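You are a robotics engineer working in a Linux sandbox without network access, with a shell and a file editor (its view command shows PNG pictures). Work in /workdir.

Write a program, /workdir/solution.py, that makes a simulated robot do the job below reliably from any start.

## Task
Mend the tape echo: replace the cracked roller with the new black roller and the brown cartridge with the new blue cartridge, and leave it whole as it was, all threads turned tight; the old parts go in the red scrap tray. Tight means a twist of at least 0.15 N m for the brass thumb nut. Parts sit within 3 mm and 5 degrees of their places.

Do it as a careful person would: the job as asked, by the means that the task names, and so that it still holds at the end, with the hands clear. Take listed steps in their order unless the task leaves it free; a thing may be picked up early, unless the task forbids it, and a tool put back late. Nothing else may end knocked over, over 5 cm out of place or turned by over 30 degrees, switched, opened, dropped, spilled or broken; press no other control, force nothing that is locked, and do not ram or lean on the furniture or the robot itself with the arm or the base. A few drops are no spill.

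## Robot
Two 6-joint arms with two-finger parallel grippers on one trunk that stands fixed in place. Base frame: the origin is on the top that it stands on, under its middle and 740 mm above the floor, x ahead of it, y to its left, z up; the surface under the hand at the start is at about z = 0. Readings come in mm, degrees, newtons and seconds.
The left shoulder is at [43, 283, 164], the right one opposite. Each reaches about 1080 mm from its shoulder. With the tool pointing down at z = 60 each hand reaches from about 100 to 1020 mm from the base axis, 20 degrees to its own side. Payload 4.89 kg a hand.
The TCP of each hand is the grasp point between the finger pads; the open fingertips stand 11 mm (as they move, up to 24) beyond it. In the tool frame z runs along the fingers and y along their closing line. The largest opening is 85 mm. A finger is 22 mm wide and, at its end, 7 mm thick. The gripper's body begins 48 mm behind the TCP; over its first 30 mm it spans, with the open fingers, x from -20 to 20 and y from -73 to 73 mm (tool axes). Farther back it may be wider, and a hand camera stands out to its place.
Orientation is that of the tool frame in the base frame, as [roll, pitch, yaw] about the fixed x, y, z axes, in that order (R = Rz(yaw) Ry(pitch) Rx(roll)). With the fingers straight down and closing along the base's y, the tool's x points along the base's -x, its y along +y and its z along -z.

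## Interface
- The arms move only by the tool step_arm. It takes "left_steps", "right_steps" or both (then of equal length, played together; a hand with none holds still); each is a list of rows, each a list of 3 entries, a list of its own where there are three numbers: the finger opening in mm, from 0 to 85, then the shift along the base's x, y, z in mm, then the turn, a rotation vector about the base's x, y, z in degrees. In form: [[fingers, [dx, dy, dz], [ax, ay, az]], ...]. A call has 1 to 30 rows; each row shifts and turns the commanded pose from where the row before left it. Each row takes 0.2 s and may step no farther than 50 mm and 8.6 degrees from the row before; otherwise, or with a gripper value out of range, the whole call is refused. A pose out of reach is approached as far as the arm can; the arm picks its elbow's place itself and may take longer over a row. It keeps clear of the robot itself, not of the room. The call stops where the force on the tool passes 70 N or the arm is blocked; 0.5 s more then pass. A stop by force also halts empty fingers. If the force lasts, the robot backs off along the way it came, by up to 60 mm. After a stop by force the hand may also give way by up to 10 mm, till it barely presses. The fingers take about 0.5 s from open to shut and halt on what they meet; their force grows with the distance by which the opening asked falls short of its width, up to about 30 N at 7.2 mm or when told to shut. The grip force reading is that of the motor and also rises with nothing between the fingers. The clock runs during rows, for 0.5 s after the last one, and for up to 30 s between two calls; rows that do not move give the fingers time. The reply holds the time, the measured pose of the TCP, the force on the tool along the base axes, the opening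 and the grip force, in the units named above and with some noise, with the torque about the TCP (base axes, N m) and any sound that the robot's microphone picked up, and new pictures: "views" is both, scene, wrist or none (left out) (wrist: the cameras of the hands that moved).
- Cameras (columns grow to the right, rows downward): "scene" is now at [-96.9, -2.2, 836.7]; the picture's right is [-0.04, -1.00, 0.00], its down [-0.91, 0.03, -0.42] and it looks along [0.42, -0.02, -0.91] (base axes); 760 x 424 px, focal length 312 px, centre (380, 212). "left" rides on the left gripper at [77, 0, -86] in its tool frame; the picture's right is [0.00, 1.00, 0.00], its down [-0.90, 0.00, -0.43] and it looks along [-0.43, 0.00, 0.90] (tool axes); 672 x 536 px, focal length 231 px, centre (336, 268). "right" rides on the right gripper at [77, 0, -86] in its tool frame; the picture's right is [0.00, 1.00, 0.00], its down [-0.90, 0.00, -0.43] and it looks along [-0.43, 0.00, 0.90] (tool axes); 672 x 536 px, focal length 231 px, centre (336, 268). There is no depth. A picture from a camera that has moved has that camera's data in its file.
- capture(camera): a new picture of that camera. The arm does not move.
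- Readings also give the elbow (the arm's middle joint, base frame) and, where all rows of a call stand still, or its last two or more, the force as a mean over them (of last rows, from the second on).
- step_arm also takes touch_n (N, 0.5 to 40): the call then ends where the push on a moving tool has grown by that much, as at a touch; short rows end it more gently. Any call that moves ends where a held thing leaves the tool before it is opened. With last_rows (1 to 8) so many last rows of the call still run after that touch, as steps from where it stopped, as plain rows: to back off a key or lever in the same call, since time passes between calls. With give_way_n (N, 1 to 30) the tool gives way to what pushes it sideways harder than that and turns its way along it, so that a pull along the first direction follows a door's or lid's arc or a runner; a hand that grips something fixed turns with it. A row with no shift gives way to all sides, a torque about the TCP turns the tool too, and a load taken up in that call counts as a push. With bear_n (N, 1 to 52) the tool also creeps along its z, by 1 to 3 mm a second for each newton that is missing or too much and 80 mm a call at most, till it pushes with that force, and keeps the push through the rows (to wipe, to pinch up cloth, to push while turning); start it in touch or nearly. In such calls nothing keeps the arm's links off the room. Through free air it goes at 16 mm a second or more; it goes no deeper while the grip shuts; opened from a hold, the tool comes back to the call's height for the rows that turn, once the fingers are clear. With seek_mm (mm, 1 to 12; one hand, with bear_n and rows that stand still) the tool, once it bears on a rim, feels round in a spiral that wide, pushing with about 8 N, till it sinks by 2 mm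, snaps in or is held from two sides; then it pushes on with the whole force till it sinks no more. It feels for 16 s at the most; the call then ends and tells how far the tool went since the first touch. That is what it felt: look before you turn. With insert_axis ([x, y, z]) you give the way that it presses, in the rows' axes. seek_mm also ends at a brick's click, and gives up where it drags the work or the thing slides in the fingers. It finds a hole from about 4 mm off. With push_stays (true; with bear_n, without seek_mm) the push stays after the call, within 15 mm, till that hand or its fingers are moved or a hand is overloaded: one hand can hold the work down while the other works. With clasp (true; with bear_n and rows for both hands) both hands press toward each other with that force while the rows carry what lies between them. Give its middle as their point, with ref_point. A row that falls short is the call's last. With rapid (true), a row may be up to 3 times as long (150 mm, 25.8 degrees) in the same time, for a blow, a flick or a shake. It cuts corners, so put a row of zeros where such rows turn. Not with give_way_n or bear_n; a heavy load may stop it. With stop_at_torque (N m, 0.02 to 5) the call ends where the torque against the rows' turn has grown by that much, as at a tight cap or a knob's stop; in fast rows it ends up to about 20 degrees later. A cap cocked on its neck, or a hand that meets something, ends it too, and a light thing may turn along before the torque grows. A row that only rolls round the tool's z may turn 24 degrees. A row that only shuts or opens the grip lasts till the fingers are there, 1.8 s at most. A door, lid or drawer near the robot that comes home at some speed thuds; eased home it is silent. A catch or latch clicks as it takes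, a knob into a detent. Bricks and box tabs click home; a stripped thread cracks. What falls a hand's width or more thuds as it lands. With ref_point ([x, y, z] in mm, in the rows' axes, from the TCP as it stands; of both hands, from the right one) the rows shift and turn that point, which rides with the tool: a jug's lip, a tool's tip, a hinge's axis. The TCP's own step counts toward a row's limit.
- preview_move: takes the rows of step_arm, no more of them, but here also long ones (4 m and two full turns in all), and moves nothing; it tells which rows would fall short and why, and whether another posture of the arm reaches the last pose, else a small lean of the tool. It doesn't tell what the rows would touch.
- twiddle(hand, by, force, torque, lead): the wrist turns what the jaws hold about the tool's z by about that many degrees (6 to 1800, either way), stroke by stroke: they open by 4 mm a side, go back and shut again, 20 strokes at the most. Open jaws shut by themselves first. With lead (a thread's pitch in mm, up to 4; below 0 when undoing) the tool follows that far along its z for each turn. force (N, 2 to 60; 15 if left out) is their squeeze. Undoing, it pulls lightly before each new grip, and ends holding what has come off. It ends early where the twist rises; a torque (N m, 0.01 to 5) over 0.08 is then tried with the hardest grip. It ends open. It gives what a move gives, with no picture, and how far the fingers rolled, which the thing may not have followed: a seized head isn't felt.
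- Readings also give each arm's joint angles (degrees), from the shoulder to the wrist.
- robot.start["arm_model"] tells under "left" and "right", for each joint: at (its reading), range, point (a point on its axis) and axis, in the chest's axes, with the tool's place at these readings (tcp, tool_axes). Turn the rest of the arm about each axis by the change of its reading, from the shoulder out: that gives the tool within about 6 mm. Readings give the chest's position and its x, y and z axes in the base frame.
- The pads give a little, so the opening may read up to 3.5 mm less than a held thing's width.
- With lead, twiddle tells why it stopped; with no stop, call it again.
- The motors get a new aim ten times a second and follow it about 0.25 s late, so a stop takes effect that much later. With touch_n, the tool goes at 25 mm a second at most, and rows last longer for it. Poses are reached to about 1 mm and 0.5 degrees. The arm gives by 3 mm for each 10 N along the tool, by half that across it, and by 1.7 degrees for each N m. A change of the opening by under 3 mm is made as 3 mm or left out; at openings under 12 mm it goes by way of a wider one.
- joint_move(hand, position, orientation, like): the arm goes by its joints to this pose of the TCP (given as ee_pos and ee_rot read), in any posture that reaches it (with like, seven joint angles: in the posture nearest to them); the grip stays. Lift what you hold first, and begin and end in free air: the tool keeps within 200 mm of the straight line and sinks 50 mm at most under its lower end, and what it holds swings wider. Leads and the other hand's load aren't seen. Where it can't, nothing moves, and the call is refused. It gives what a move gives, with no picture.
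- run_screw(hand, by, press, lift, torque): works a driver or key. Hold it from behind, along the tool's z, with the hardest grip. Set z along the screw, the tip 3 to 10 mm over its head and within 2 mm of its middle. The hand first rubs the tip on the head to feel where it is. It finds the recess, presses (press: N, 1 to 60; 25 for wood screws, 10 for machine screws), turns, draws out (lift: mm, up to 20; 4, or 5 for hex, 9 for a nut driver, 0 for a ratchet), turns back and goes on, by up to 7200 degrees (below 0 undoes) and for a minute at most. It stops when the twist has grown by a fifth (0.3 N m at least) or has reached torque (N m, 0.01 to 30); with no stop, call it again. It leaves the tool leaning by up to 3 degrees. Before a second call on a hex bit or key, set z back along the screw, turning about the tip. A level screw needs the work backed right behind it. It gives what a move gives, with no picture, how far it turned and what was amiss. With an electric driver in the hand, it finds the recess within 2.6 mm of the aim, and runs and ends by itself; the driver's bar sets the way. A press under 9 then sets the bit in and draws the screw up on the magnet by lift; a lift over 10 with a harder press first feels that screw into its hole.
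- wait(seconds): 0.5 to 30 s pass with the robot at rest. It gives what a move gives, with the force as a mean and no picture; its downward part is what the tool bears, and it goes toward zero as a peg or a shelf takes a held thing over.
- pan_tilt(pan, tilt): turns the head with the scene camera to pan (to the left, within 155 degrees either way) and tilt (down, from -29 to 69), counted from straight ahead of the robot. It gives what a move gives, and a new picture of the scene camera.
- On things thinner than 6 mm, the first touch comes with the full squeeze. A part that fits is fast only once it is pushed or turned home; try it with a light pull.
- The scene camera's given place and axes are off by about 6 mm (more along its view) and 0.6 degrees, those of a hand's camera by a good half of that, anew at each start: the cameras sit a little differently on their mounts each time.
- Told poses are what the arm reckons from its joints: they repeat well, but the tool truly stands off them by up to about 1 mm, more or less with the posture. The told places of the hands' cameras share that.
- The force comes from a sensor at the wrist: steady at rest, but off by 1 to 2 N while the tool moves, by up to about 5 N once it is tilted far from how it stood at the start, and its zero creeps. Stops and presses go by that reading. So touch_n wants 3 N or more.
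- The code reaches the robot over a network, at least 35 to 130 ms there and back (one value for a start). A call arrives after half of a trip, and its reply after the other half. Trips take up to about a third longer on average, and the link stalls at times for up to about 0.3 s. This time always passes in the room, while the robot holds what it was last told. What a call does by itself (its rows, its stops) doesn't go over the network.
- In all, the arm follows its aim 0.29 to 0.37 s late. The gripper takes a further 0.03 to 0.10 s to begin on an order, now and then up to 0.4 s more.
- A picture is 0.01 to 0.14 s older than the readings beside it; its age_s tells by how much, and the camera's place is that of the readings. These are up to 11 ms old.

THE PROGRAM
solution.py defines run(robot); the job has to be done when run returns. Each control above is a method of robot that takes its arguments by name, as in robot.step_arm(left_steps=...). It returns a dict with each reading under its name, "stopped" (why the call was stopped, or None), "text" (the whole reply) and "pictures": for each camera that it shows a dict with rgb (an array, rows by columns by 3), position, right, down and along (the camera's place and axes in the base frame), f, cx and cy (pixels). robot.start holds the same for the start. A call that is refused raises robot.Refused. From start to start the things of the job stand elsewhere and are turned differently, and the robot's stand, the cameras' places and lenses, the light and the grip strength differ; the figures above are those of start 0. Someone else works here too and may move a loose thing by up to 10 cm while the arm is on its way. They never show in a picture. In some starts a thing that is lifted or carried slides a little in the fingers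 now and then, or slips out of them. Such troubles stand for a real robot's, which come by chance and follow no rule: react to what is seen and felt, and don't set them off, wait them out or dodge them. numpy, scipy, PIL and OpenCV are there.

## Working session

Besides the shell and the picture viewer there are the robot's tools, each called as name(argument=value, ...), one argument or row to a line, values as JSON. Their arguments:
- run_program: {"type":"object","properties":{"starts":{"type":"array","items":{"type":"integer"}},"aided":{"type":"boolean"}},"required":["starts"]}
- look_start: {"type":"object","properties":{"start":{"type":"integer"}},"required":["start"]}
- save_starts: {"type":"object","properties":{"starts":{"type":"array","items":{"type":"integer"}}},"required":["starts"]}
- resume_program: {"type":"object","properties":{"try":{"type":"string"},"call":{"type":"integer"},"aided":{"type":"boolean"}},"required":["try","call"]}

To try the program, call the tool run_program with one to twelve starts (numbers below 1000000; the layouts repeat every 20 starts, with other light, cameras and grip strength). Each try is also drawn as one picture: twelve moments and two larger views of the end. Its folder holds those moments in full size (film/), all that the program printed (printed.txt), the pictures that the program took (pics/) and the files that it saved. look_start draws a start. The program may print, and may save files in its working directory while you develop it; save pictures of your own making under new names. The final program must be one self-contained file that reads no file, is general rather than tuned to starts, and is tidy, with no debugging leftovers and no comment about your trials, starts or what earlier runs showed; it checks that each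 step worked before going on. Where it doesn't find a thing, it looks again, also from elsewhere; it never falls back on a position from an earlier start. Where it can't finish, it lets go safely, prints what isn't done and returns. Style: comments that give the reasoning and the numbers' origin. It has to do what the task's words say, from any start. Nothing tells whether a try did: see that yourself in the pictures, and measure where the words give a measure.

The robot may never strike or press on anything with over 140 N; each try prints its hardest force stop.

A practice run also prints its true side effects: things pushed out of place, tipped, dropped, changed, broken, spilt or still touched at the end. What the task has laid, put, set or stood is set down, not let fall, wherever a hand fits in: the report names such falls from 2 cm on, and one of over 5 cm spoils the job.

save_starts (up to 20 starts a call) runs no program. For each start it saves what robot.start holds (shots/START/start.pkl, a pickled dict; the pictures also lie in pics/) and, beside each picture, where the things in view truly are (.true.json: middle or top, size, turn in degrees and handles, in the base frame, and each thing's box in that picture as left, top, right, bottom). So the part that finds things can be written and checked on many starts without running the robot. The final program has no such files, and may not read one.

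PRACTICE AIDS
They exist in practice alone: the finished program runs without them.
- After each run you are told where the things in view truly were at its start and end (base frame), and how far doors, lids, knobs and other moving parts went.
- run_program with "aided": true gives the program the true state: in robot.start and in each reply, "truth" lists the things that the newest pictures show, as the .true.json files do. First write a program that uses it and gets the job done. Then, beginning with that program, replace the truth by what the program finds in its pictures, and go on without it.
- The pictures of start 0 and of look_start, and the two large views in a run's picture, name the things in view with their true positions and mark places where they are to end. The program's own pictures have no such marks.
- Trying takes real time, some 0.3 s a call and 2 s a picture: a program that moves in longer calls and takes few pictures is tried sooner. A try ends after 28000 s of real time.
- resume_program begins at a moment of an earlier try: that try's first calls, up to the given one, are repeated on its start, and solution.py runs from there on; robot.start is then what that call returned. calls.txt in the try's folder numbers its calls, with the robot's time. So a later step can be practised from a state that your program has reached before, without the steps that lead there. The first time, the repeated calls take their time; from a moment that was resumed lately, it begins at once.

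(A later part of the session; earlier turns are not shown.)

```bash
cd /workdir; cat src/n_hand.py
```

```text
# ---------------------------------------------------------------------------------------------
# The working hand: getting about, finding a part, taking it and setting it down
# ---------------------------------------------------------------------------------------------

class Hand:
    HOVER = 40  # mm back along the tool from where it grips
    OVER = 30  # mm above where it sets a part down
    # Places from which the hand's camera sees all that the arm can reach: from high up, and nearer.
    HIGH = (430, 400, 500, 0), (430, 120, 500, 0), (350, -100, 490, -50)
    LOW = (400, 560, 300, 30), (450, 330, 300, 0), (280, 200, 300, 0), (420, 0, 300, 0), (220, -120, 300, -90), (
        380, -260, 300, -45)

    def __init__(self, robot):
        self.arm, self.idle, self.bench = Arm(robot, 'left'), Arm(robot, 'right'), Bench()
        self.held = None  # the part between the fingers
        self.hold = np.eye(4)  # its pose in the tool frame
        self.apparent_hold = None  # the same as one picture gave it, with that picture's bias
        self.misses = []  # tool poses at which a grasp has failed in this step

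    # ----- getting about

    def bulk(self, opening=None):
        """Points all over the hand and what it holds, in the tool frame."""
        points = hull_points(hand_shape(self.arm.read('width') if opening is None else opening), 11)
        return np.vstack([points, carry(self.hold, self.held.kind.points)]) if self.held else points

    def ceiling(self):
        """A map of the height that is safe to pass at.

        A load goes low, so that it would not fall far; the empty hand keeps well clear. Both pass
        over what someone may have moved by up to 100 mm: a part (21 mm high), or the parked cover.
        """
        heights, cover = cv2.dilate(self.bench.heights(self.held), disc(18)), self.bench.cover
        if cover is not self.held and cover.pose is not None and cover.pose[2, 3] < DECK:
            heights = np.maximum(heights, cv2.dilate(height_map([(cover.pose, COVER.shape)]), disc(100)) - 5)
        return np.maximum(heights, 20) + (12 if self.held else 22)

    @staticmethod
    def rise_needed(tool, bulk, ceiling):
        points = carry(tool, bulk)
        return (ceiling[cell_of(points)] - points[:, 2]).max()

    def cleared(self, tool):
        return raised(tool, max(0, self.rise_needed(tool, self.bulk(85), self.ceiling())))

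    def route(self, goal, opening=None):
        """Poses that take the tool up, over all that is in the way, and down to the goal."""
        start, ceiling = self.arm.aim, self.ceiling() + (0 if self.held else 8)
        bulk = np.vstack([self.bulk(), self.bulk(opening)])
        berth = 340 if self.held is self.bench.cover else 260
        poses = np.array([start] + self.arm.line(start, goal, 10, 4, berth))
        if self.held:
            poses[:, 2, 3] = min(start[2, 3], goal[2, 3])
        lowest = poses[:, 2, 3] + [max(0, self.rise_needed(pose, bulk, ceiling)) for pose in poses]
        lowest[0] = max(lowest[0], start[2, 3])
        # Ramps in place of steps, as the arm lags and would cut corners.
        steps = [untwist(inv(a) @ b)[3:] for a, b in zip(poses, poses[1:])]
        along = np.r_[0, np.cumsum(norm(np.diff(poses[:, :2, 3], axis=0), axis=1) + norm(steps, axis=1))]
        poses[:, 2, 3] = (lowest - 1.5 * abs(along - along[:, None])).max(1)
        pace = 28 if self.held else 45
        path = self.arm.line(start, poses[0], pace) + [poses[0]] if poses[0, 2, 3] > start[2, 3] + 1 else [poses[0]]
        for pose, following in zip(poses[1:], poses[2:]):
            step = untwist(inv(path[-1]) @ following)
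            if norm(step[:3]) > pace or norm(step[3:]) > 8.3:
                path.append(pose)
        path += [poses[-1]] * 2
        if abs(poses[-1, 2, 3] - goal[2, 3]) > 0.1:
            path += self.arm.line(poses[-1], goal, pace) + [goal]
        return path

    def travel(self, goal, opening=None):
        """Go to the goal. The fingers change their opening only once they have risen clear."""
        path = self.route(goal, opening)
        if not self.arm.can_follow(path):
            raise OutOfReach('the arm cannot get there')
        rising = sum(norm(pose[:2, 3] - path[0][:2, 3]) < 0.5 for pose in path[:len(path) // 2])
        later = self.arm.grip if opening is None else opening
        self.arm.follow(path, [self.arm.grip] * rising + [later] * (len(path) - rising))

    def can_get_to(self, tool, by_way_of, opening=None):
        path = self.route(by_way_of, opening)
        return self.arm.can_follow(path) and self.arm.can_follow(path + [tool])

    def has_room(self, tool, openings, part, margin):
        """Whether the hand and the arm fit in at this pose, with the part itself left out.

        Above the fingers the hand's shape is known less well, so there the margin is 7 mm wider.
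        A margin below 0 lets the fingers brush things, cloth included.
        """
        local = hand_points(*np.round(openings))
        points, solids = carry(tool, local), self.bench.solids(part)
        tips, body = local[:, 2] > 5, local[:, 2] < -30
        if points[:, 2].min() < min(abs(margin), 0.8):
            return False
        if (self.bench.clutter[cell_of(points)] > points[:, 2] + (25 if margin > 0 else 70)).any():
            return False
        for group, least in ((tips, margin), (body, margin + 7), (~tips & ~body, margin)):
            if clearance(points[group], solids) < least:
                return False
        joints = self.arm.posture(tool)
        if joints is None:
            return False
        links, heights = self.arm.link_points(joints), cv2.dilate(self.bench.heights(part), disc(Arm.LINK_RADIUS))
        return (links[:, 2] - heights[cell_of(links)]).min() > Arm.LINK_RADIUS

    def feel(self, goal, force=5., expected=0., pace=4.):
        """Go straight to the goal, or as far as a touch. Returns the distance that was left.

        The force reading is noisy in motion, so a touch that comes earlier than expected mm from
        the goal counts only if it comes again at the same place.
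        """
        way, left = unit(goal[:3, 3] - self.arm.aim[:3, 3]), np.inf
        for _ in range(4):
            stopped = self.arm.run(self.arm.line(self.arm.aim, goal, pace), touch_n=force)
            if stopped and 'force on the tool changed' not in stopped:
                raise Setback(stopped)
            before, left = left, (goal[:3, 3] - self.arm.pose[:3, 3]) @ way
            if not stopped or left < expected or before - left < 0.7:
                break
        return left

    # ----- finding a part

    def look(self):
        if self.held:
            self.held.pose = self.arm.pose @ self.hold
        return self.arm.look()

    def look_from(self, tool):
        """A picture from this pose, as a list that is empty if the arm cannot get there."""
        if self.arm.posture(tool) is None:
            return []
        try:
            self.travel(tool, None if self.held else 85)
        except OutOfReach:
            return []
        return [self.look()]

    def close_views(self, point, spread, height, count, part=None):
        """Pictures of what lies within spread of a point, from near by and from different sides."""
        ceiling, bulk, options = self.ceiling(), self.bulk(None if self.held else 85), []
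        ring = point + circle(ORIGIN, spread, ANY, 8)[:, :3]
        now = lean_and_yaw(self.arm.aim)[1]
        for yaw, ahead, aside in itertools.product(range(-180, 180, 30), (0, 70), (0, -60, 60)):
            tool = standing(point, yaw) @ shift(ahead, aside, height + ahead / 2) @ DOWN
            tool = raised(tool, max(0, self.rise_needed(tool, bulk, ceiling)))
            eye = carry(tool, CAMERA)
            unseen = hidden(ring, eye, self.bench.solids(part) + [(tool, hand_shape(85))]).mean()
            cost = norm(eye - point) + 300 * unseen + 0.15 * abs(wrap(yaw - now)) + 0.2 * abs(yaw) + 0.3 * abs(aside)
            options.append((cost, eye, tool))
        views = []
        for _, eye, tool in sorted(options, key=lambda option: option[0]):
            if len(views) < count and all(norm(eye - view.eye) > 70 for view in views):
                views += self.look_from(tool)
        return views

    def inspect(self, part, guess):
        """Look closely for a part round the guess. Returns whether its pose is now known.

        A find that is doubtful, or far from the middle of the pictures, has to stand a second look.
        """
        for again in range(3):
            height = (90 if part.kind is COVER else 65) + 12 * (again % 2)
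            views = self.close_views(guess[:3, 3], part.kind.width / 2, height, 2, part)
            if len(views) < 2:
                return False
            likeness, pose = self.bench.identify(views, part, guess)
            note('inspect', part.name, likeness, pose)
            if likeness < LIKELY:
                return False
            off = norm(pose[:3, 3] - guess[:3, 3])
            if (likeness > CERTAIN and off < 30) or (again and off < 3):
                part.pose = pose
                if pose[2, 3] > DECK:
                    self.check_echo(views, part)
                return True
            guess = pose
        return False

    def check_echo(self, views, measured):
        """The echo may slide a little when it is worked on; seated parts go with it, save one just measured."""
        bench = self.bench
        slack = [3, 3, 0.01, 0.01, 0.01, 1]
        echo, found = fit(views, deck_edges, bench.echo, slack, (8, 6, 4, 3, 2, 1.5), bench.loose())
        note('echo', 'echo', found, echo, untwist(inv(bench.echo) @ echo))
        if found > 0.5:
            for part in bench.parts:
                if part is not measured and part.pose is not None and bench.offset(part)[0] < 4:
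                    part.pose = echo @ inv(bench.echo) @ part.pose
            bench.echo = echo

    def overview(self, places):
        """Pictures from these places (x, y, z, yaw), each raised as far as is needed."""
        tools = [self.cleared(standing(place[:3], place[3]) @ DOWN) for place in places]
        return [view for tool in tools for view in self.look_from(tool)]

    def search(self, part, views, near):
        return any(self.inspect(part, shift(*point)) for point in self.bench.suspects(views, part, near[:3, 3])[:4])

    def locate(self, part):
        """Find a part: where it was last, else wherever its paint shows from higher up."""
        last = part.pose
        if last is not None and self.inspect(part, last):
            return
        for places in (self.HIGH, self.LOW):
            if self.search(part, self.overview(places), self.bench.echo if last is None else last):
                return
        raise Lost(f'the {part.name} is not to be seen')

    def confirm(self, part):
        """Refine a part's place from one more picture. Returns False if it should show there and does not."""
        view = self.look()
        if view.sees(carry(part.pose, part.kind.points), self.bench.solids(part)).mean() < 0.5:
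            return True
        likeness, pose = self.bench.refit([view], part, part.pose, [2, 2, 0.05, 0.1, 0.1, 2], (3, 2, 1.5))
        note('confirm', part.name, likeness, pose)
        if likeness > 0.5:
            part.pose = pose
        return likeness > 0.4

    # ----- taking a part

    def missed_twice(self, tool):
        """Whether two grasps much like this one have failed; the jaws are the same either way round."""
        return 1 < sum(norm((miss - tool)[:3, 3]) < 12 and angle(miss[:3, 2], tool[:3, 2]) < 12
                       and abs(wrap(angle(miss[:3, 1], tool[:3, 1]), 180)) < 25 for miss in self.misses)

    def grip_at(self, part, grip, width, margin=0.8):
        """This grip as the hand can get to it, its width and the opening on the way there, or None."""
        if self.missed_twice(part.pose @ grip):
            return None
        for spare, lift in itertools.product((14, 9), (0, 1, 2)):
            tool = part.pose @ grip @ shift(z=-lift)
            if self.has_room(tool, (width, width + spare), part, margin):
                hover = tool @ shift(z=-self.HOVER)
                if not self.has_room(hover, (width + spare,), part, margin + 2):
                    return None
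                reachable = self.can_get_to(tool, hover, width + spare)
                return (grip @ shift(z=-lift), width, width + spare) if reachable else None
        return None

    def working_grip(self, part):
        """A grip from straight above on a part that stands upright, or None."""
        if tilt(part.pose) > 5:
            return None
        kind, yaw = part.kind, heading(part.pose)
        wanted = heading(self.bench.echo) - yaw if kind.is_round else 0 if abs(yaw) < 90 else 180
        for spin in sorted(range(-180, 180, 15 if kind.is_round else 180), key=abs):
            found = self.grip_at(part, kind.grip(wanted + spin), kind.width)
            if found:
                return found
        return None

    def righting_grip(self, part):
        """The grip that brings a part nearest to upright when it is set down again, or None.

        The hand may lean by 50 degrees to take and by 30 to set down, so a part on its side needs
        one such move and one that lies upside down needs two. Where room is short, the pads take
        it less deep or off their middle.
        """
        kind, options = part.kind, []
        spins = range(0, 360, 15 if kind.is_round or kind is COVER else 90)
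        for spin, pitch in itertools.product(spins, range(-180, 180, 10)):
            tool = part.pose @ kind.grip(spin, pitch)
            lean, askew = angle(tool[:3, 2], -Z), abs(90 - angle(tool[:3, 1], Z))
            if lean < 52:
                cost = lean + askew + abs(pitch) + 3 * max(0, abs(pitch) - 30) + 0.05 * abs(lean_and_yaw(tool)[1])
                options.append((cost, spin, pitch))
        offsets = [(None, 0), (kind.depth - 2, 3), (1, 5), (None, 7), (1, 7)] + [(None, 16)] * (kind.width > 40)
        for margin, (_, spin, pitch), (depth, side) in itertools.product((0.8, -1.5), sorted(options)[:240], offsets):
            for aside in {side, -side}:
                found = self.grip_at(part, kind.grip(spin, pitch, depth, aside), kind.span(spin), margin)
                if found:
                    return found
        return None

    def grasp(self, part, grip, width, opening):
        """Close the fingers on a part, looking at it twice more on the way."""
        self.travel(part.pose @ grip @ shift(z=-self.HOVER), opening)
        if not self.confirm(part):
            raise Setback(f'the {part.name} has moved')
        self.misses.append(part.pose @ grip)
        self.arm.go(part.pose @ grip @ shift(z=-self.HOVER + 8))
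        short = self.feel(part.pose @ grip, 6, 2)
        if short > 3.5:
            raise Setback(f'the fingers met something above the {part.name}')
        if short > 0.9:
            self.arm.go(self.arm.pose @ shift(z=-1.5))
        self.confirm(part)
        self.close_on(part, width)
        self.misses.pop()

    def pinch(self, part, width):
        if not -4.5 < self.arm.fingers(0) - width < 3.5:
            self.arm.fingers(min(85, width + 14))
            raise Setback(f'the fingers missed the {part.name}')

    def close_on(self, part, width):
        """Take hold. The pads centre the part and square it up; its frame is spun to face the hand."""
        self.pinch(part, width)
        hold = inv(self.arm.pose) @ part.pose
        spin = heading(inv(hold) @ inv(DOWN)) if tilt(part.pose) < 60 else 0
        hold = hold @ turn(Z, spin if part.kind.is_round else 180 * round(spin / 180))
        hold[1, 3] = 0
        self.held, self.hold = part, hold
        self.apparent_hold = self.see_hold(self.look(), hold)

    def is_holding(self):
        return self.held is not None and self.arm.grip == 0 and self.arm.read('width') > 8

    def draw(self, distance, force=25.):
        """Lift the held part slowly along its own axis, off whatever it sits on or in."""
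        axis = (self.arm.aim @ self.hold)[:3, 2] if tilt(self.arm.aim @ self.hold) < 5 else Z
        if self.feel(shift(*distance * axis) @ self.arm.aim, force) > 4:
            raise Setback(f'the {self.held.name} is stuck')

    def see_hold(self, view, hold):
        """How the held part looks to sit, or None.

        It can slide along the pads and swivel between them, though the cap's blunt outline does not
        show a swivel. The cover can also spin on its round knob.
        """
        kind, tool, results = self.held.kind, self.arm.pose, []
        swivel = 0.5 if kind is CAP else 8
        slack = [1.5, 0.5, 3, 0.5, swivel, 3 if kind is COVER else 0.3]
        moves = [np.eye(4), shift(z=3), shift(z=7), turn(Y, -1.5 * swivel), turn(Y, 1.5 * swivel)]
        for move in moves + [turn(Z, spin) for spin in (-3, 3, -6, 6, -10, 10) if kind is COVER]:
            guess = tool @ shift(*hold[:3, 3]) @ move @ shift(*-hold[:3, 3]) @ hold
            results.append(fit([view], kind.edges, guess, slack, (4, 3, 2, 2, 1.5, 1.5), self.bench.solids(self.held)))
        pose, found = max(results, key=lambda result: result[1] + 0.05 * (result is results[0]))
        note('hold', self.held.name, found, pose, untwist(inv(tool @ self.hold) @ pose))
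        return inv(tool) @ pose if found > 0.4 else None

    def check_hold(self, view):
        """Correct the hold if it has clearly changed since the grasp.

        One picture is good to about 1 mm across its line of sight, and tells little along it.
        """
        before = self.hold if self.apparent_hold is None else self.apparent_hold
        now = self.see_hold(view, before)
        if now is not None:
            slide = norm(np.cross((now - before)[:3, 3], unit(CAMERA)))
            swivel = np.radians(norm(untwist(inv(before) @ now)[3:])) * self.held.kind.shape[:, 1, 0].max()
            if max(slide, swivel) > 1.1:
                self.hold, self.apparent_hold = now @ inv(before) @ self.hold, now

    # ----- setting a part down

    def landing(self, empty, level, margin):
        """The tool's pose that sets the held part down near by, on empty cells with a margin round it."""
        part, here = self.held, self.arm.pose @ self.hold
        room = cv2.distanceTransform(empty.astype(np.uint8), cv2.DIST_L2, 5) * CELL
        lean = -untwist(tipped((DOWN @ self.hold)[:3, 2]))[3:]
        attitude = turn(lean * min(1, 30 / max(norm(lean), 1e-6)), 1) @ DOWN
        attitude = shift(*-(attitude @ self.hold)[:3, 3] * (1, 1, 0)) @ attitude
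        attitude = raised(attitude, level - carry(attitude, self.bulk())[:, 2].min())
        footprint = np.unique(np.round(carry(attitude @ self.hold, part.kind.points) * (1, 1, 0) / CELL), axis=0) * CELL
        width, now = round(float(self.arm.read('width'))), lean_and_yaw(self.arm.aim)[1]
        places = CELLS[::2, ::2][room[::2, ::2] > margin + part.kind.width / 2]
        options = []
        for yaw in range(-180, 180, 15):
            free = room[cell_of(places[:, None] + carry(turn(Z, yaw), footprint))].min(1)
            cost = norm((places - here[:3, 3])[:, :2], axis=1) + 0.4 * abs(wrap(yaw - now)) + 0.4 * abs(yaw)
            cost -= 3 * np.minimum(free, 2 * margin)
            options += [(c, yaw, tuple(place)) for c, place in zip(cost[free > margin], places[free > margin])]
        for _, yaw, place in sorted(options)[:3000:3]:
            tool = standing(place, yaw) @ attitude
            if (clearance(carry(tool, hand_points(width, width + 14)), self.bench.loose(part)) > 4
                    and self.has_room(raised(tool, 5), (width + 16,), part, 3)
                    and self.can_get_to(tool, raised(tool, self.OVER))):
                return tool
        return None

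    def lower(self, tool):
        """Lower the held part till it is felt to stand. Returns by how much that came too early."""
        self.travel(raised(tool, self.OVER))
        self.arm.go(raised(tool, 16))
        return self.feel(raised(tool, -6), 4, 9) - 6

    def let_go(self):
        part = self.held
        part.pose = self.arm.pose @ self.hold
        self.held = None
        self.arm.fingers(min(85, round(float(self.arm.read('width'))) + 12))
        self.arm.go(self.arm.aim @ shift(z=-self.HOVER), pace=15)

    def parking_place(self, shunned):
        """The tool's pose that sets the held part on the bare table, with room for the fingers round it.

        It goes neither close to an arm's base, nor so far out that the arm could not rise over it.
        If there is space, it also keeps the hand's half width from the echo's sides.
        """
        bench, radius = self.bench, self.arm.radius(CELLS)
        heights = bench.heights(self.held)
        empty = bench.bare & (heights == 0) & (CELLS[..., 0] > 130) & ~shunned
        empty &= (radius > 225) & (radius < 790) & (norm(CELLS - self.arm.base * (1, -1, 1), axis=2) > 225)
        for margin, berth in ((14, 0), (6, 0)) if self.held.kind is COVER else ((28, 40), (28, 0), (16, 0)):
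            tool = self.landing(empty & (cv2.dilate(heights, disc(berth)) < DECK - 5), 0, margin)
            if tool is not None:
                return tool
        raise Setback(f'there is no room for the {self.held.name}')

    def park(self):
        """Set the held part down on the table.

        An early touch means that something unseen lies there; if it comes elsewhere too, the part
        has only slid down in the fingers.
        """
        shunned = np.zeros(CELLS.shape[:2], bool)
        for allowed in (4.5, 12, 12):
            tool = self.parking_place(shunned)
            if self.lower(tool) < allowed:
                return self.let_go()
            shunned |= norm((CELLS - (tool @ self.hold)[:3, 3])[..., :2], axis=2) < 40
            self.draw(10)
        raise Setback(f'something is in the way of the {self.held.name}')

    def take(self, part):
        """Get a part that has just been located into the working grip; if it lies badly, move it first."""
        for _ in range(5):
            grip = self.working_grip(part)
            if grip:
                return self.grasp(part, *grip)
            grip = self.righting_grip(part)
            if not grip:
                self.misses.clear()
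                raise Setback(f'the fingers cannot get at the {part.name}')
            self.grasp(part, *grip)
            self.draw(15)
            self.park()
            self.locate(part)
        raise Setback(f'the {part.name} does not stay upright')
```

```bash
cd /workdir; cat src/f_bench.py
```

```text
# ---------------------------------------------------------------------------------------------
# The bench: what stands where on the table
# ---------------------------------------------------------------------------------------------

CELL = 4.  # mm; the maps cover all that the working arm can reach in front of the robot
CELLS = np.stack(np.meshgrid(np.arange(0, 900, CELL), np.arange(-700, 800, CELL), [0.], indexing='ij'), -1)[:, :, 0]


def cell_of(points):
    index = np.round((np.asarray(points)[..., :2] - CELLS[0, 0, :2]) / CELL).astype(int)
    return tuple(np.moveaxis(np.clip(index, 0, np.array(CELLS.shape[:2]) - 1), -1, 0))


def disc(radius):
    size = 2 * int(np.ceil(radius / CELL)) + 1
    return cv2.getStructuringElement(cv2.MORPH_ELLIPSE, (size, size))


def height_map(solids):
    """The highest of the solids over each cell."""
    corners = [carry(pose, list(itertools.product(*box.T))) for pose, shape in solids for box in shape]
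    heights = np.zeros(CELLS.shape[:2], np.float32)
    for box in sorted(corners, key=lambda box: box[:, 2].max()):
        cv2.fillConvexPoly(heights, cv2.convexHull(np.c_[cell_of(box)[::-1]].astype(np.int32)), box[:, 2].max())
    return heights


def seen_from_above(view, layer, z, solids=()):
    """A layer of a picture laid out on the map at height z, and the cells that are in view."""
    points = CELLS + z * Z
    return view.pick(layer, view.project(points)), view.sees(points.reshape(-1, 3), solids).reshape(CELLS.shape[:2])


def likely_rectangles(layers, half_x, half_y):
    """Poses on the map of rectangles along whose sides the (layer, seen) pairs step up inward; the best first.

    The steps are capped and the strongest side is left out, so that four faint sides beat a glaring edge.
    """
    slopes, found = [], []
    for layer, seen in layers:
        slope = np.dstack([cv2.Sobel(layer, cv2.CV_32F, *order, ksize=5) / 32 for order in ((0, 1), (1, 0))])
        slope = np.nan_to_num(slope) * cv2.erode(seen.astype(np.uint8), disc(8))[..., None]
        slopes.append(slope - cv2.blur(slope, (9, 9)))  # glare and shadows slope gently
    rim = rectangle(ORIGIN, half_x, half_y, ANY, 2)
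    for yaw in range(-90, 90, 4):
        sides, frame = [], turn(Z, yaw)
        for out in (X, -X, Y, -Y):
            side, kernel = carry(frame, rim[rim[:, 6:9] @ out > 0.5, :3]), np.zeros((61, 61), np.float32)
            np.add.at(kernel, tuple(np.round(side[:, :2].T / CELL + 30).astype(int)), 1 / len(side))
            steps = sum(np.clip(slope @ carry(frame, -out)[:2], -0.25, 0.25) for slope in slopes)
            sides.append(cv2.filter2D(steps.astype(np.float32), -1, kernel))
        fits = np.sum(sides, axis=0) - np.max(sides, axis=0)
        peaks = np.argwhere((fits == cv2.dilate(fits, np.ones((7, 7)))) & (fits > 0.7 * fits.max()))
        found += [(fits[i, j], yaw, i, j) for i, j in peaks]
    return [standing(CELLS[i, j], yaw) for _, yaw, i, j in sorted(found, reverse=True)[:10]]


FLAT = [6, 6, 0.01, 0.01, 0.01, 5]  # slack of a thing that stands on the table
SHIFTED = [6, 6, 6, 1, 1, 5]  # of a part whose attitude is taken as known
FREE = [5, 5, 5, 12, 12, 10]  # of a part that may lie any way
CERTAIN, LIKELY = 0.78, 0.6  # likenesses


class Bench:
    def __init__(self):
        self.echo = self.tray = self.board = self.leaflet = None
        self.nuts = [Part(f'{side} thumb nut', NUT, (28, y, 124.15)) for side, y in (('left', 85), ('right', -85))]
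        self.cover, self.cap = Part('cover', COVER, (28, 0, 127.4)), Part('red cap', CAP, (11, -38, 102))
        self.rollers = [Part(name, kind, (11, -38, 89.5))
                        for name, kind in zip(('cracked roller', 'new roller'), ROLLERS)]
        self.cartridges = [Part(name, kind, (28, 32, 90))
                           for name, kind in zip(('brown cartridge', 'blue cartridge'), CARTRIDGES)]
        self.parts = [*self.nuts, self.cover, self.cap, *self.rollers, *self.cartridges]
        self.wood = np.zeros(5)  # the table's tint
        self.bare = np.zeros(CELLS.shape[:2], bool)  # where the table is known to be empty
        self.clutter = np.full(CELLS.shape[:2], 280, np.float32)  # how high unknown things may stand

    def seat(self, part):
        return self.echo @ part.seat

    def offset(self, part):
        """How far a part lies from its seat: sideways, upward and in degrees."""
        off = inv(self.seat(part)) @ part.pose
        spin = 0 if part.kind.is_round else abs(wrap(heading(off), 180))
        return norm(off[:2, 3]), off[2, 3], max(tilt(off), spin)

    def in_tray(self, part):
        """Whether a part lies low down between the tray's walls."""
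        points = carry(inv(self.tray) @ part.pose, part.kind.points)
        return (abs(points[:, :2]) < (60, 75)).all() and points[:, 2].min() < 12

    def loose(self, but=None):
        """The solids of the parts."""
        return [(part.pose, part.kind.shape) for part in self.parts if part is not but and part.pose is not None]

    def supports(self, but=None):
        """The solids that a part can rest on."""
        fixed = [(self.echo, ECHO), (self.tray, TRAY), (self.board, BOARD)]
        return [solid for solid in fixed if solid[0] is not None] + self.loose(but)

    def solids(self, but=None):
        return self.supports(but) + ([] if self.leaflet is None else [(self.leaflet, LEAFLET)])

    def heights(self, but=None):
        return np.maximum(height_map(self.solids(but)), self.clutter)

    def painted(self, view, paint):
        if paint not in view.masks:
            view.masks[paint] = paint(*np.moveaxis(view.tint - self.wood, 2, 0)).astype(np.float32)
        return view.masks[paint]

    def spots(self, view, paint, width):
        """The middles of the patches in a picture that have this paint and about this width."""
        mask = cv2.morphologyEx(self.painted(view, paint).astype(np.uint8), cv2.MORPH_CLOSE, np.ones((3, 3)))
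        _, _, stats, middles = cv2.connectedComponentsWithStats(mask)
        found = []
        for area, middle in zip(stats[1:, cv2.CC_STAT_AREA], middles[1:]):
            depth = carry(inv(view.pose), view.at_height(middle, 10))[2]
            if area > 5 and 0.12 < area * (depth / view.f / width) ** 2 < 6:
                found.append(middle)
        return found

    def read_wood(self, views):
        """Bare wood makes up most of what lies within easy reach."""
        near = (abs(CELLS[..., 0] - 300) < 150) & (abs(CELLS[..., 1]) < 550)
        tints = [tint[seen & near] for tint, seen in (seen_from_above(view, view.tint[..., :3], 0) for view in views)]
        self.wood[:3] = np.median(np.vstack(tints), axis=0)

    def find_echo(self, views):
        """Two brass spots as far apart as the studs suggest a pose; the edges decide."""
        best = 0.3, None
        left, right = (nut.seat[:3, 3] for nut in self.nuts)
        for view in views:
            spots = [view.at_height(spot, left[2]) for spot in self.spots(view, brass, NUT.width)]
            for a, b in itertools.permutations(spots, 2):
                if abs(norm(a - b) - norm(left - right)) < 12:
                    yaw = np.degrees(np.arctan2(*(a - b)[1::-1])) - 90
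                    guess = standing((a + b) / 2, yaw) @ shift(*-(left + right) / 2)
                    pose, found = self.fit_closed_echo([view], guess, FLAT, (5, 4, 3, 2, 2))
                    best = max(best, (found, pose), key=lambda pair: pair[0])
        self.echo = best[1]
        return self.echo is not None

    def fit_closed_echo(self, views, guess, slack, reaches, mount_slack=None):
        model = joined(deck_edges, placed(cover_marks, self.cover.seat))
        lid = [(guess @ self.cover.seat, COVER.shape[1:])]
        return fit(views, model, guess, slack, reaches, lid, mount_slack)

    def fit_echo_and_mount(self, views):
        """How well the closed echo fits, its pose, and the camera's seat on the hand.

        The cover's slots repeat every 8 mm, so a poor fit is begun again that far to each side.
        """
        best = 0, self.echo, np.eye(4)
        for step in sorted(itertools.product(range(-16, 17, 8), repeat=2), key=norm) if len(views) > 2 else ():
            for view in views:
                view.pose = view.told
            echo, found = self.fit_closed_echo(views, self.echo @ shift(*step), [6, 6, 1, 0.01, 0.01, 2],
                                               (12, 10, 8, 6, 4, 3, 2, 2, 1.5, 1.5), [4, 4, 4, 1, 1, 1])
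            best = max(best, (found, echo, inv(views[0].told) @ views[0].pose), key=lambda result: result[0])
            if found > 0.82:
                break
        return best

    def find_rectangle(self, views, layer_of, shape, model):
        """The pose of a flat thing that stands out in a layer of the pictures, or None."""
        best, (half_x, half_y, height) = (0.45, None), shape[:, 1].max(0)
        layers = [seen_from_above(view, layer_of(view), height, self.solids()) for view in views]
        for guess in likely_rectangles(layers, half_x, half_y) if views else ():
            pose, found = fit(views, model, guess, FLAT, (6, 4, 3, 2, 2), self.solids())
            best = max(best, (found, pose), key=lambda pair: pair[0])
        return best[1]

    def find_tray(self, views):
        self.tray = None
        self.tray = self.find_rectangle(views, lambda view: self.painted(view, scarlet), TRAY, tray_edges)
        return self.tray is not None

    def find_board(self, views):
        """The board is wood too, but paler and less red than the table; other hues are left out."""
        def paleness(view):
            red, yellow, light = np.moveaxis(view.tint - self.wood, 2, 0)[:3]
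            return np.where((abs(red) < 0.3) & (abs(yellow) < 0.25), light - red, np.nan).astype(np.float32)

        self.board = None
        self.board = self.find_rectangle(views, paleness, BOARD, board_edges)

    def find_leaflet(self, views):
        """Its picture of the blue cartridge suggests a pose; the edges decide."""
        best, model, picture = (0.3, None), placed(leaflet_edges, LEAFLET_FACE), carry(LEAFLET_FACE, (215, 48, 0))
        for view in views:
            for spot, yaw in itertools.product(self.spots(view, blue, 50), range(-30, 31, 6)):
                guess = standing(view.at_height(spot, picture[2]), yaw) @ shift(*-picture)
                pose, found = fit(views, model, guess, [10, 10, 2, 0.01, 0.01, 4], (6, 4, 3, 2))
                best = max(best, (found, pose), key=lambda pair: pair[0])
        self.leaflet = best[1]

    def map_table(self, views):
        """Mark the bare table, and how high the rest may stand.

        Glare and shadows move with the camera, so one picture with wood in it clears a cell.
        A small strange patch is a part, a large one a heap of cloth or, if that was not
        found, the leaflet.
        """
        bare, seen = np.zeros((2, *CELLS.shape[:2]), bool)
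        for view in views:
            is_wood, in_view = seen_from_above(view, self.painted(view, wood), 0, self.solids())
            bare, seen = bare | (in_view & (is_wood > 0.5)), seen | in_view
        known = cv2.dilate((height_map(self.solids()) > 0).astype(np.uint8), disc(14)) > 0
        strange = seen & ~bare & ~known & (CELLS[..., 0] > 200)
        strange = cv2.morphologyEx(strange.astype(np.uint8), cv2.MORPH_OPEN, disc(8))
        strange = cv2.morphologyEx(strange, cv2.MORPH_CLOSE, disc(16))
        _, patches, stats, _ = cv2.connectedComponentsWithStats(strange)
        small = stats[patches, cv2.CC_STAT_AREA] * CELL ** 2 < 85 ** 2
        self.clutter = (strange * np.where(small, 25, 280 if self.leaflet is None else 70)).astype(np.float32)
        self.bare = bare & (strange == 0)
        if self.leaflet is not None:  # the table ends behind it, and the floor is wood too
            self.bare &= carry(inv(self.leaflet), CELLS)[..., 0] < 190

    def paint_share(self, views, part, paint, points):
        """For each row of points on a part, how many show the paint in the pictures that see them."""
        flat, painted, seen = points.reshape(-1, 3), 0, 0
        for view in views:
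            in_view = view.sees(flat, self.solids(part))
            painted += in_view * view.pick(self.painted(view, paint), view.project(points)).ravel()
            seen += in_view
        painted, seen = (count.reshape(points.shape[:2]).sum(1) for count in (painted, seen))
        return painted / np.maximum(seen, 1.5 * points.shape[1])

    def suspects(self, views, part, near):
        """Points where a part might rest, going by its paint; the likeliest first."""
        kind, found = part.kind, []
        ground = height_map(self.supports(part))
        highest = cv2.dilate(ground, disc(100 if kind is COVER else kind.width / 2)) + kind.foot + 16
        on_table = cv2.dilate((self.bare | (ground > 0)).astype(np.uint8), disc(44)) > 0
        decoys = [other.pose[:3, 3] for other in self.parts if other.pose is not None and other is not part]
        decoys += list(carry(self.echo, CONTROLS))
        for view, (paint, width) in itertools.product(views, kind.marks):
            patch = circle(ORIGIN, 0.36 * width, ANY, 10)[:, :3]
            for spot in self.spots(view, paint, width):
                points = np.array([view.at_height(spot, z) for z in np.arange(kind.foot - 2, 200, 3)])
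                cells = cell_of(points)
                in_view = view.sees(points, self.solids(part))
                points = points[in_view & on_table[cells] & (points[:, 2] < highest[cells])]
                if len(points):
                    shares = self.paint_share(views, part, paint, points[:, None] + patch)
                    best = points[shares > shares.max() - 0.02].mean(0)
                    on_cloth = self.clutter[cell_of(best)] > 25
                    doubt = norm((best - near)[:2]) / 600 + 0.5 * on_cloth + 0.4 * (paint is not kind.marks[0][0])
                    found.append((shares.max() - doubt, best))
        chosen = []
        for _, point in sorted(found, key=lambda pair: -pair[0]):
            if all(norm((point - other)[:2]) > 14 for other in chosen + decoys):
                chosen.append(point)
        return chosen

    def refit(self, views, part, guess, slack, reaches=(5, 4, 3, 2, 2, 1.5)):
        """Fit a part to the pictures. Returns how like it they are, by edges and paint, and the pose."""
        kind = part.kind
        pose, found = fit(views, kind.edges, guess, slack, reaches, self.solids(part))
        core = carry(pose, 0.7 * kind.points[norm(kind.points, axis=1) < kind.width])
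        return found * min(1, 0.3 + 2.5 * self.paint_share(views, part, kind.paint, core[None])[0]), pose

    def can_lie(self, part, pose):
        """A part neither floats, nor sinks into the table, nor takes the place of another."""
        points = carry(pose, part.kind.points)
        others = [(other.pose, other.kind.shape) for other in self.parts
                  if other.pose is not None and other is not part and COVER not in (other.kind, part.kind)]
        rests = (points[:, 2] - self.clutter[cell_of(points)]).min() < 13 or clearance(points, self.supports(part)) < 8
        return rests and points[:, 2].min() > -6 and clearance(carry(pose, 0.5 * part.kind.points), others) > 0

    def floor(self, pose):
        """The height of the flat surface under a pose: the deck, the board, the tray's floor or the table."""
        for frame, shape, z in ((self.echo, ECHO, DECK), (self.board, BOARD, 8), (self.tray, TRAY, TRAY_FLOOR)):
            if frame is not None and (abs(carry(inv(frame), pose[:3, 3])[:2]) < shape[:, 1, :2].max(0)).all():
                return z
        return 0

    def dropped(self, part, pose):
        """The pose moved up or down till the part stands on that surface."""
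        return raised(pose, self.floor(pose) - carry(pose, part.kind.points)[:, 2].min())

    def settle(self, views, part, guess):
        """Fit a part freely; if it comes out nearly level, lying flat on what is under it is the likelier.

        That holds all the more where the free fit has it sunk into that surface.
        """
        likeness, pose = self.refit(views, part, guess, FREE)
        if part.kind.two_sided and tilt(pose) > 90:
            pose = pose @ turn(X, 180)
        if min(tilt(pose), 180 - tilt(pose)) < 16:
            level = shift(*pose[:3, 3]) @ inv(tipped(pose[:3, 2] * np.sign(pose[2, 2]))) @ shift(*-pose[:3, 3]) @ pose
            sunk = (self.dropped(part, level) - level)[2, 3]
            lies_flat = self.floor(level) < DECK and -3 < sunk < 6
            slack = [4, 4, 0.3 if lies_flat else 4, 0.01, 0.01, 4]
            flat = self.refit(views, part, raised(level, lies_flat * sunk), slack, (3, 2, 2, 1.5))
            if flat[0] > likeness - 0.07 - 0.05 * lies_flat * max(0, sunk):
                likeness, pose = flat
        likeness *= 1 if self.can_lie(part, pose) else 0.4
        return likeness, raised(pose, max(0, -carry(pose, part.kind.points)[:, 2].min()))

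    def identify(self, views, part, guess):
        """The likeness and pose of a part near the guess: as guessed, on its seat, or lying any way."""
        kind = part.kind
        steps = [np.array([x, y, 0]) * kind.width / 4.5 for x in (0, -1, 1) for y in (0, -1, 1)]

        def likeliest(poses, slack, count):
            """Shifting a pose without tilting it finds the part from farther off than a free fit does."""
            fits = [self.refit(views, part, pose, slack, (kind.width / 4, kind.width / 6, 3, 2)) for pose in poses]
            return [pose for _, pose in sorted(fits, key=lambda pair: -pair[0])[:count]]

        def starts():
            yield guess
            if norm((self.seat(part) - guess)[:2, 3]) < 20:
                yield from (raised(self.seat(part), up) for up in (0, 5))
            for point in self.suspects(views, part, guess[:3, 3])[:3] + [guess[:3, 3]]:
                flat = [standing(point + step, heading(guess)) for step in steps]
                yield from likeliest([self.dropped(part, pose) for pose in flat], FLAT, 1)
                yield from likeliest([shift(*point) @ attitude for attitude in kind.attitudes()], SHIFTED, 6)
            middle = best[1][:3, 3]  # by now a better middle than the paint gives
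            for step in steps[:5:4] + steps[8:]:
                yield from likeliest([shift(*middle + step) @ attitude for attitude in kind.attitudes()], SHIFTED, 4)

        def rank(result):
            """An underside is a bare outline, which fits more easily than a face with marks on it."""
            return result[0] - (tilt(result[1]) > 120) * (0.1 if kind.is_round else 0.15)

        best = 0, guess
        for start in starts():
            found = [self.settle(views, part, start)]
            if tilt(found[0][1]) > 60 and found[0][0] > 0.3:
                found.append(self.settle(views, part, found[0][1] @ turn(X, 180)))
            best = max(best, *found, key=rank)
            if rank(best) > CERTAIN:
                break
        return best
```

```bash
cd /workdir; cat src/c_models.py; cat src/z_dev.py; cat drop.py; cat lg.sh sb.sh
```

```text
# ---------------------------------------------------------------------------------------------
# The tape echo. Its frame lies on the table under its middle: x to the back, y to the left.
# All measures (mm) were taken from calibrated pictures of the device and its parts.
# ---------------------------------------------------------------------------------------------

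DECK = 80.
CONTROLS = [np.array([-54.9, y, DECK]) for y in (0, -45, -90)]
ECHO = boxes((-90, 90, -135, 135, 0, DECK), (-65, -45, -100, 10, DECK, 92),  # body, controls
             (25, 31, 82, 88, DECK, 130), (25, 31, -88, -82, DECK, 130),  # studs
             (9, 13, -40, -36, DECK, 105), (24, 30, -41, -35, DECK, 96),  # roller post, capstan
             (51, 63, -66, -10, DECK, 96),  # tape heads
             *[(28 + s * 34, 28 + s * 36.5, 3.6, 60.4, DECK, 88) for s in (1, -1)],  # cartridge brackets
             *[(28 + s * 12, 28 + s * 34, y, y + 2.6, DECK, 88) for s in (1, -1) for y in (3.6, 57.8)])
TRAY_FLOOR = 4.
TRAY = boxes((-60, 60, -75, 75, 0, TRAY_FLOOR), *[(s * 56, s * 60, -75, 75, 0, 25) for s in (1, -1)],
             *[(-60, 60, s * 71, s * 75, 0, 25) for s in (1, -1)])
BOARD = boxes((-50, 50, -75, 75, 0, 8))
# The leaflet is an A3 sheet that leans back by 30 degrees; its frame lies at the middle of its foot.
LEAFLET = boxes(*[(x, 195, -210, 210, 0, min(265, (x + 20) * np.sqrt(3))) for x in range(0, 160, 20)])
LEAFLET_FACE = turn(Y, -60)


def deck_edges(eye):
    """What is printed or fixed on the deck and shows with the cover on or off."""
    found = [rectangle(DECK * Z, 82, 126.8, LIGHT, 5, 4)]
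    for place in CONTROLS:
        found += [circle(place, 13.3, STRIPE, 32, 0.3), cylinder(eye, place + 2.6 * Z, 9.25, 8, DARK, 24)]
    return np.vstack(found)


def tray_edges(eye):
    """The foot of the walls that face the eye, and the rim of the others."""
    rim, foot = (rectangle(z * Z, 58.3, 73.4, ANY, 6, 8) for z in (24.8, 3))
    facing = ((eye - rim[:, :3]) * rim[:, 6:9]).sum(1) > 0.1 * eye[2]
    return np.vstack([rim[~facing], foot[facing]])


def board_edges(eye):
    return rectangle(8 * Z, 50, 75, LIGHT, 6, 3)


def leaflet_edges(eye):
    """The sheet's outline, the lines between its panels and the frame in the last one."""
    found = [rectangle(159 * X, 149, 210, ANY, 12), rectangle(np.array([73, -149, 0]), 32, 45, DARK, 12),
             segment((148, -200, 0), (148, 200, 0), X, ANY, 12)]
    return np.vstack(found + [segment((20, y, 0), (278, y, 0), Y, STRIPE, 12, 1.) for y in (-100, 0, 100)])


def placed(model, pose):
    """A model's edges in the frame in which it has this pose."""
    def edges(eye):
        rows = model(carry(inv(pose), eye))
        rows[:, :9] = (rows[:, :9].reshape(-1, 3) @ pose[:3, :3].T).reshape(-1, 9)
        rows[:, :3] += pose[:3, 3]
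        return rows
    return edges


def joined(*models):
    return lambda eye: np.vstack([model(eye) for model in models])


# ---------------------------------------------------------------------------------------------
# The loose parts. A part's frame lies where the pads pinch it, with the echo's axes when seated.
# ---------------------------------------------------------------------------------------------


def nut_edges(eye):
    """A knurled wheel with a bore, and a hub underneath."""
    found = [cylinder(eye, ORIGIN, 12.9, 9.1, ANY, 40, crease=True)]
    if eye[2] > 30:
        found.append(circle(4.55 * Z, 2.6, ANY, 10))
    if eye[2] < -30:
        found.append(circle(-8.15 * Z, 2.6, ANY, 10))
    return np.vstack(found)


def cap_edges(eye):
    found = [cylinder(eye, ORIGIN, 8, 10, ANY, 32, crease=True)]
    if eye[2] < -30:
        found.append(circle(-5 * Z, 2.6, DARK, 12))
    return np.vstack(found)


def roller_edges(eye, is_black):
    """A tyre round a brass bush. The perished one is tan, and no darker than the table."""
    found = [cylinder(eye, ORIGIN, 12.3, 13, DARK if is_black else ANY, 40, crease=not is_black)]
    if abs(eye[2]) > 30:
        found.append(circle(6.5 * np.sign(eye[2]) * Z, 6.2, ANY, 16))
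    return np.vstack(found)


def cartridge_edges(eye):
    """A rounded box with two labels and a reel on top."""
    found = [block(eye, ORIGIN, (33.2, 25.5, 10), ANY, 3, 4.6)]
    if eye[2] > 30:
        found += [rectangle(np.array([x, 0, 10]), 2.8, 19.1, LIGHT, 4, 0.8) for x in (-25.7, 25.7)]
        found.append(circle(10 * Z, 15.4, DARK, 24))
    return np.vstack(found)


def cover_marks(eye):
    """The cover's mushroom knob and the eight slots in its lid."""
    found = [cylinder(eye, ORIGIN, 10.7, 9.8, DARK, 32)]
    for y in (-52, -44, -36, -28, 28, 36, 44, 52):
        found += [segment((-27, y, -11.5), (27, y, -11.5), Y, STRIPE, 4, 1.),
                  samples(np.array([[-29.9, y, -11.5], [29.9, y, -11.5]]), Y, [-X, X], DARK)]
    return np.vstack(found)


def cover_edges(eye):
    outline = block(eye, -29.4 * Z, (50, 100, 18), ANY, 8)
    return np.vstack([outline, cover_marks(eye)]) if eye[2] > 10 else outline


# A paint tells a part's pixels by their tint against the table's wood (see View.tint), by their
# shade (how much darker they are than what lies round them) and by how odd their hue is there.
def brass(red, yellow, light, shade, odd):
    glaring = (yellow < -0.33) & (light > 0.25)
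    return ((yellow > 0.45) & (red < 0.25)) | glaring


def scarlet(red, yellow, light, shade, odd):
    return (red > 0.35) & (yellow < 0.2)


def blue(red, yellow, light, shade, odd):
    return (yellow < -0.42) & (red < -0.3) & (light < 0.3)


def black(red, yellow, light, shade, odd):
    return (light < -0.45) & (shade > 0.45) & (red + yellow < -0.05)


def brown(red, yellow, light, shade, odd):
    return ((shade > 0.18) | (odd > 0.14)) & (red > -0.1) & (red < 0.28) & (yellow > -0.1) & (yellow < 0.3)


def wood(red, yellow, light, shade, odd):
    return (abs(red) < 0.13) & (abs(yellow) < 0.15) & (light > -0.9)


def tan(*tint):
    return brown(*tint) | wood(*tint)


def bush(red, yellow, light, shade, odd):
    """The brass in a roller's bore: it lies in shade, so it is duller than a nut."""
    return brass(red, yellow, light, shade, odd) | ((yellow - red > 0.2) & (odd > 0.16))


class Kind:
    """What all parts of one make have in common."""

    def __init__(self, edges, paint, shape, width, depth, is_round=True, two_sided=False):
        self.edges, self.paint, self.shape = edges, paint, boxes(*shape)
        # The paints by which it is spotted, and how wide their patches are. Tan is much like the table.
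        self.marks = [(bush, 12), (brown, width)] if paint is tan else [(paint, width)]
        self.width = width  # between the pads
        self.depth = depth  # how far below the part's origin the fingertips go
        self.is_round, self.two_sided = is_round, two_sided
        self.foot = -self.shape[:, 0, 2].min()
        self.points = hull_points(self.shape, 12)
        if is_round:
            flat = self.points[:, :2]
            flat[:] = unit(flat) * abs(flat).max(1, keepdims=True)

    def attitudes(self):
        """Ways to lie from which an edge fit reaches any other, the likely ones first."""
        if self.is_round:
            leaning = [turn(Z, yaw) @ turn(Y, tilt) for tilt in (35, 90) for yaw in range(0, 360, 45)]
            return [np.eye(4), turn(Y, 180)] + leaning
        faces = np.eye(4), turn(Y, 180), turn(X, 90), turn(Y, 90)
        return [turn(Z, yaw) @ face for face in faces for yaw in range(0, 180, 15)]

    def grip(self, spin=0., pitch=0., depth=None, side=0.):
        """The tool's pose in the part's frame; without pitch it comes straight from above."""
        reach = fingertip(self.span(spin)) - (self.depth if depth is None else depth)
        return turn(Z, spin) @ turn(Y, pitch) @ shift(side, 0, reach) @ DOWN

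    def span(self, spin):
        """The width between the pads; only a cartridge is wider one way than the other."""
        return 2 * self.shape[0, 1, 0] if abs(wrap(spin, 180)) > 45 else self.width


NUT = Kind(nut_edges, brass, [(-13, 13, -13, 13, -4.6, 4.6), (-6, 6, -6, 6, -8.15, 0)], 26, 5.8)
CAP = Kind(cap_edges, scarlet, [(-8, 8, -8, 8, -5, 5.5)], 16, 3.8)
ROLLERS = [Kind(functools.partial(roller_edges, is_black=paint is black), paint,
                [(-12.3, 12.3, -12.3, 12.3, -6.5, 6.5)], 24, 4.8, two_sided=True) for paint in (tan, black)]
CARTRIDGES = [Kind(cartridge_edges, paint, [(-33, 33, -25, 25, -10, 10)], 50, 3, is_round=False)
              for paint in (brown, blue)]
COVER = Kind(cover_edges, black, [(-10.7, 10.7, -10.7, 10.7, -5, 5), (-50, 50, -100, 100, -47.4, -11.4)],
             21, 8.5, is_round=False)


class Part:
    """One loose part: its place on the echo, and where it was last seen (None if unknown)."""

    def __init__(self, name, kind, seat):
        self.name, self.kind, self.seat, self.pose = name, kind, shift(*seat), None
        self.fell = False  # if so, it is set down afresh even where it has landed well


# ======== development only ========
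import pickle, time, traceback, builtins
np.set_printoptions(precision=2, suppress=True, linewidth=200)
_S = dict(log=None, robot=None)
def _say(*a): builtins.print(*a, file=_S['log'], flush=True)
def print(*a):
    _say('PRINT', *a)
    if not _S.get('quiet'): builtins.print(*a)
def note(tag, name, score=None, pose=None, *more):
    r = _S['robot']; s = ''
    if pose is not None:
        s = '%s tilt %.1f yaw %.1f' % (pose[:3, 3].round(1), tilt(pose), heading(pose))
        key = {'echo': 'green tape', 'red cap': 'roller cap', 'new roller': 'black roller'}.get(name, name.split()[-1] if 'nut' in name else name)
        ts = [t for t in (r.truth or []) if key in t['name'] and 'centre' in t]
        if ts:
            off = {'nut': -1.6, 'cover': -20.4, 'green tape': 65, 'roller cap': .5}.get(key, 0)
            c = carry(pose, off * Z); t = min(ts, key=lambda t: norm(t['centre'] - c))
            s += ' | err %s t%s y%s' % ((c - t['centre']).round(1), t['tilt'], t['yaw'])
    m = _S['mender']; b = m.bench
    if r.f: pickle.dump(('note', dict(tag=tag, name=name, score=score, pose=pose, n=r.n), dict(echo=b.echo, tray=b.tray, board=b.board, leaflet=b.leaflet, wood=b.wood, poses=[p.pose for p in b.parts],
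        mount=m.arm.mount, held=m.held and m.held.name, hold=m.hold, maps=(b.bare, b.clutter) if tag == 'done' else None)), r.f); r.f.flush()
    _say('  *', r.n, tag, name, '' if score is None else '%.2f' % score, s, *[np.round(m, 2) for m in more])
class _Rec:
    def __init__(s, robot):
        s.r = robot; s.start = robot.start; s.Refused = robot.Refused; s.n = 0; s.truth = robot.start.get('truth'); s.f = open('rec.pkl', 'wb')
        s.keep('start', {}, robot.start)
    def keep(s, name, k, r):
        if s.f:
            r = dict(r); r['pictures'] = {c: {a: b for a, b in p.items() if a != 'rgb'} for c, p in (r.get('pictures') or {}).items()}
            pickle.dump((name, k, r), s.f); s.f.flush()
    def __getattr__(s, name):
        def call(**k):
            s.n += 1
            try: r = getattr(s.r, name)(**k)
            except s.Refused as e:
                _say(s.n, name, 'REFUSED', e); s.keep(name, k, {'refused': str(e)}); raise
            s.keep(name, k, r)
            if name == 'capture': s.truth = r.get('truth')
            elif name == 'preview_move':
                if 'fall short' in r['text']: _say(s.n, 'preview', r['text'][:200].replace('\n', ' '))
            else:
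                h = 'right' if 'right_steps' in k or k.get('hand') == 'right' else 'left'
                ex = [x[:110] for x in r['text'].split('\n') if not x.startswith(('left_', 'right_', 'time_s', 'chest', 'head pan', 'left joints', 'right joints', 'stopped in', 'left elbow', 'right elbow'))]
                _say(s.n, 't%.0f' % r['time_s'], name[:4], len(k.get(h + '_steps', ())), *['%s=%s' % (a, b) for a, b in k.items() if 'steps' not in a], r[h + '_ee_pos'], r[h + '_ee_rot'], 'F', r[h + '_contact_force'], 'w', r[h + '_width'], (r['stopped'] or '')[:90], *ex)
            return r
        return call
_init = Mender.__init__
def _init2(s, robot): _init(s, robot); _S['mender'] = s
Mender.__init__ = _init2
_run = run
def run(robot):
    _S['log'] = _S['log'] or open('log.txt', 'w'); _S['robot'] = _Rec(robot); t = time.process_time()
    try: _run(_S['robot'])
    except Exception: print(traceback.format_exc()[-900:])
    _say('cpu', time.process_time() - t)


# ======== development only: open the fingers in mid carry, to practise recovery ========
_travel = Hand.travel
def _travel2(s, goal, opening=None):
    if 'rng' not in _S:
        _S['rng'] = np.random.default_rng(int(abs(s.arm.robot.start['left_ee_pos'][0] * 10 + s.arm.robot.start['right_ee_pos'][1] * 1000))); _S['drops'] = 0
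        _S['quiet'] = True
    rng = _S['rng']
    if s.held and _S['drops'] < 6:
        path = s.route(goal, opening)
        if len(path) > 9 and rng.random() < 0.33 and s.arm.can_follow(path):
            k = int(rng.integers(1, len(path) - 2)); _S['drops'] += 1
            w = min(85, float(s.arm.read('width')) + 14)
            note('DROP', s.held.name, 0, path[k] @ s.hold)
            s.arm.run(path[:k + 2], [0.] * k + [w] * 2); s.arm.fingers(w)
            s.arm.grip = 1.
            raise Setback('DROP')
    return _travel(s, goal, opening)
Hand.travel = _travel2
_run2 = run
def run(robot):
    _run2(robot)
    L = open('log.txt').read().splitlines()
    builtins.print(_S['drops'], 'drops;', [l[6:150] for l in L if l.startswith('PRINT') and 'again' not in l], sum('Trying' in l for l in L), 'retries')
#!/bin/bash
# lg.sh run [from to]: compact log
sed -e 's/stopped in row \([0-9]*\) (left hand): /R\1 /' -e 's/the force on the tool changed by as much as was asked.*/TOUCH/' -e 's/\[-\?1\(80\.0\|79\.[0-9]\), -\?0\.[0-9], \([-0-9.]*\)\]/y\2/' -e 's/, /,/g' -e 's/preview left hand would fall short: row [0-9,]* (row/pv/' -e 's/; short by.*//' -e 's/  */ /g' -e 's/ tilt 0.0//' /workdir/runs/$1/log.txt | awk -v a=${2:-0} -v b=${3:-99999} '{n=($1=="*")?$2:$1; if(n+0>0) c=n+0; p=($2=="pv"); if(c>=a&&c<=b&&!(p&&q)) print; q=p}' | cut -c1-170
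#!/bin/bash
# sb.sh run before after: log round each setback
for n in $(awk '/^PRINT (Trying|Stopped)/{print c} {n=($1=="*")?$2:$1; if(n+0>0)c=n+0}' runs/$1/log.txt); do echo "== $1 @$n"; ./lg.sh $1 $((n-${2:-8})) $((n+${3:-10})) | grep -v " pv\| echo echo\| w 8[45]\.[0-9] $" | cut -c1-150; done
```

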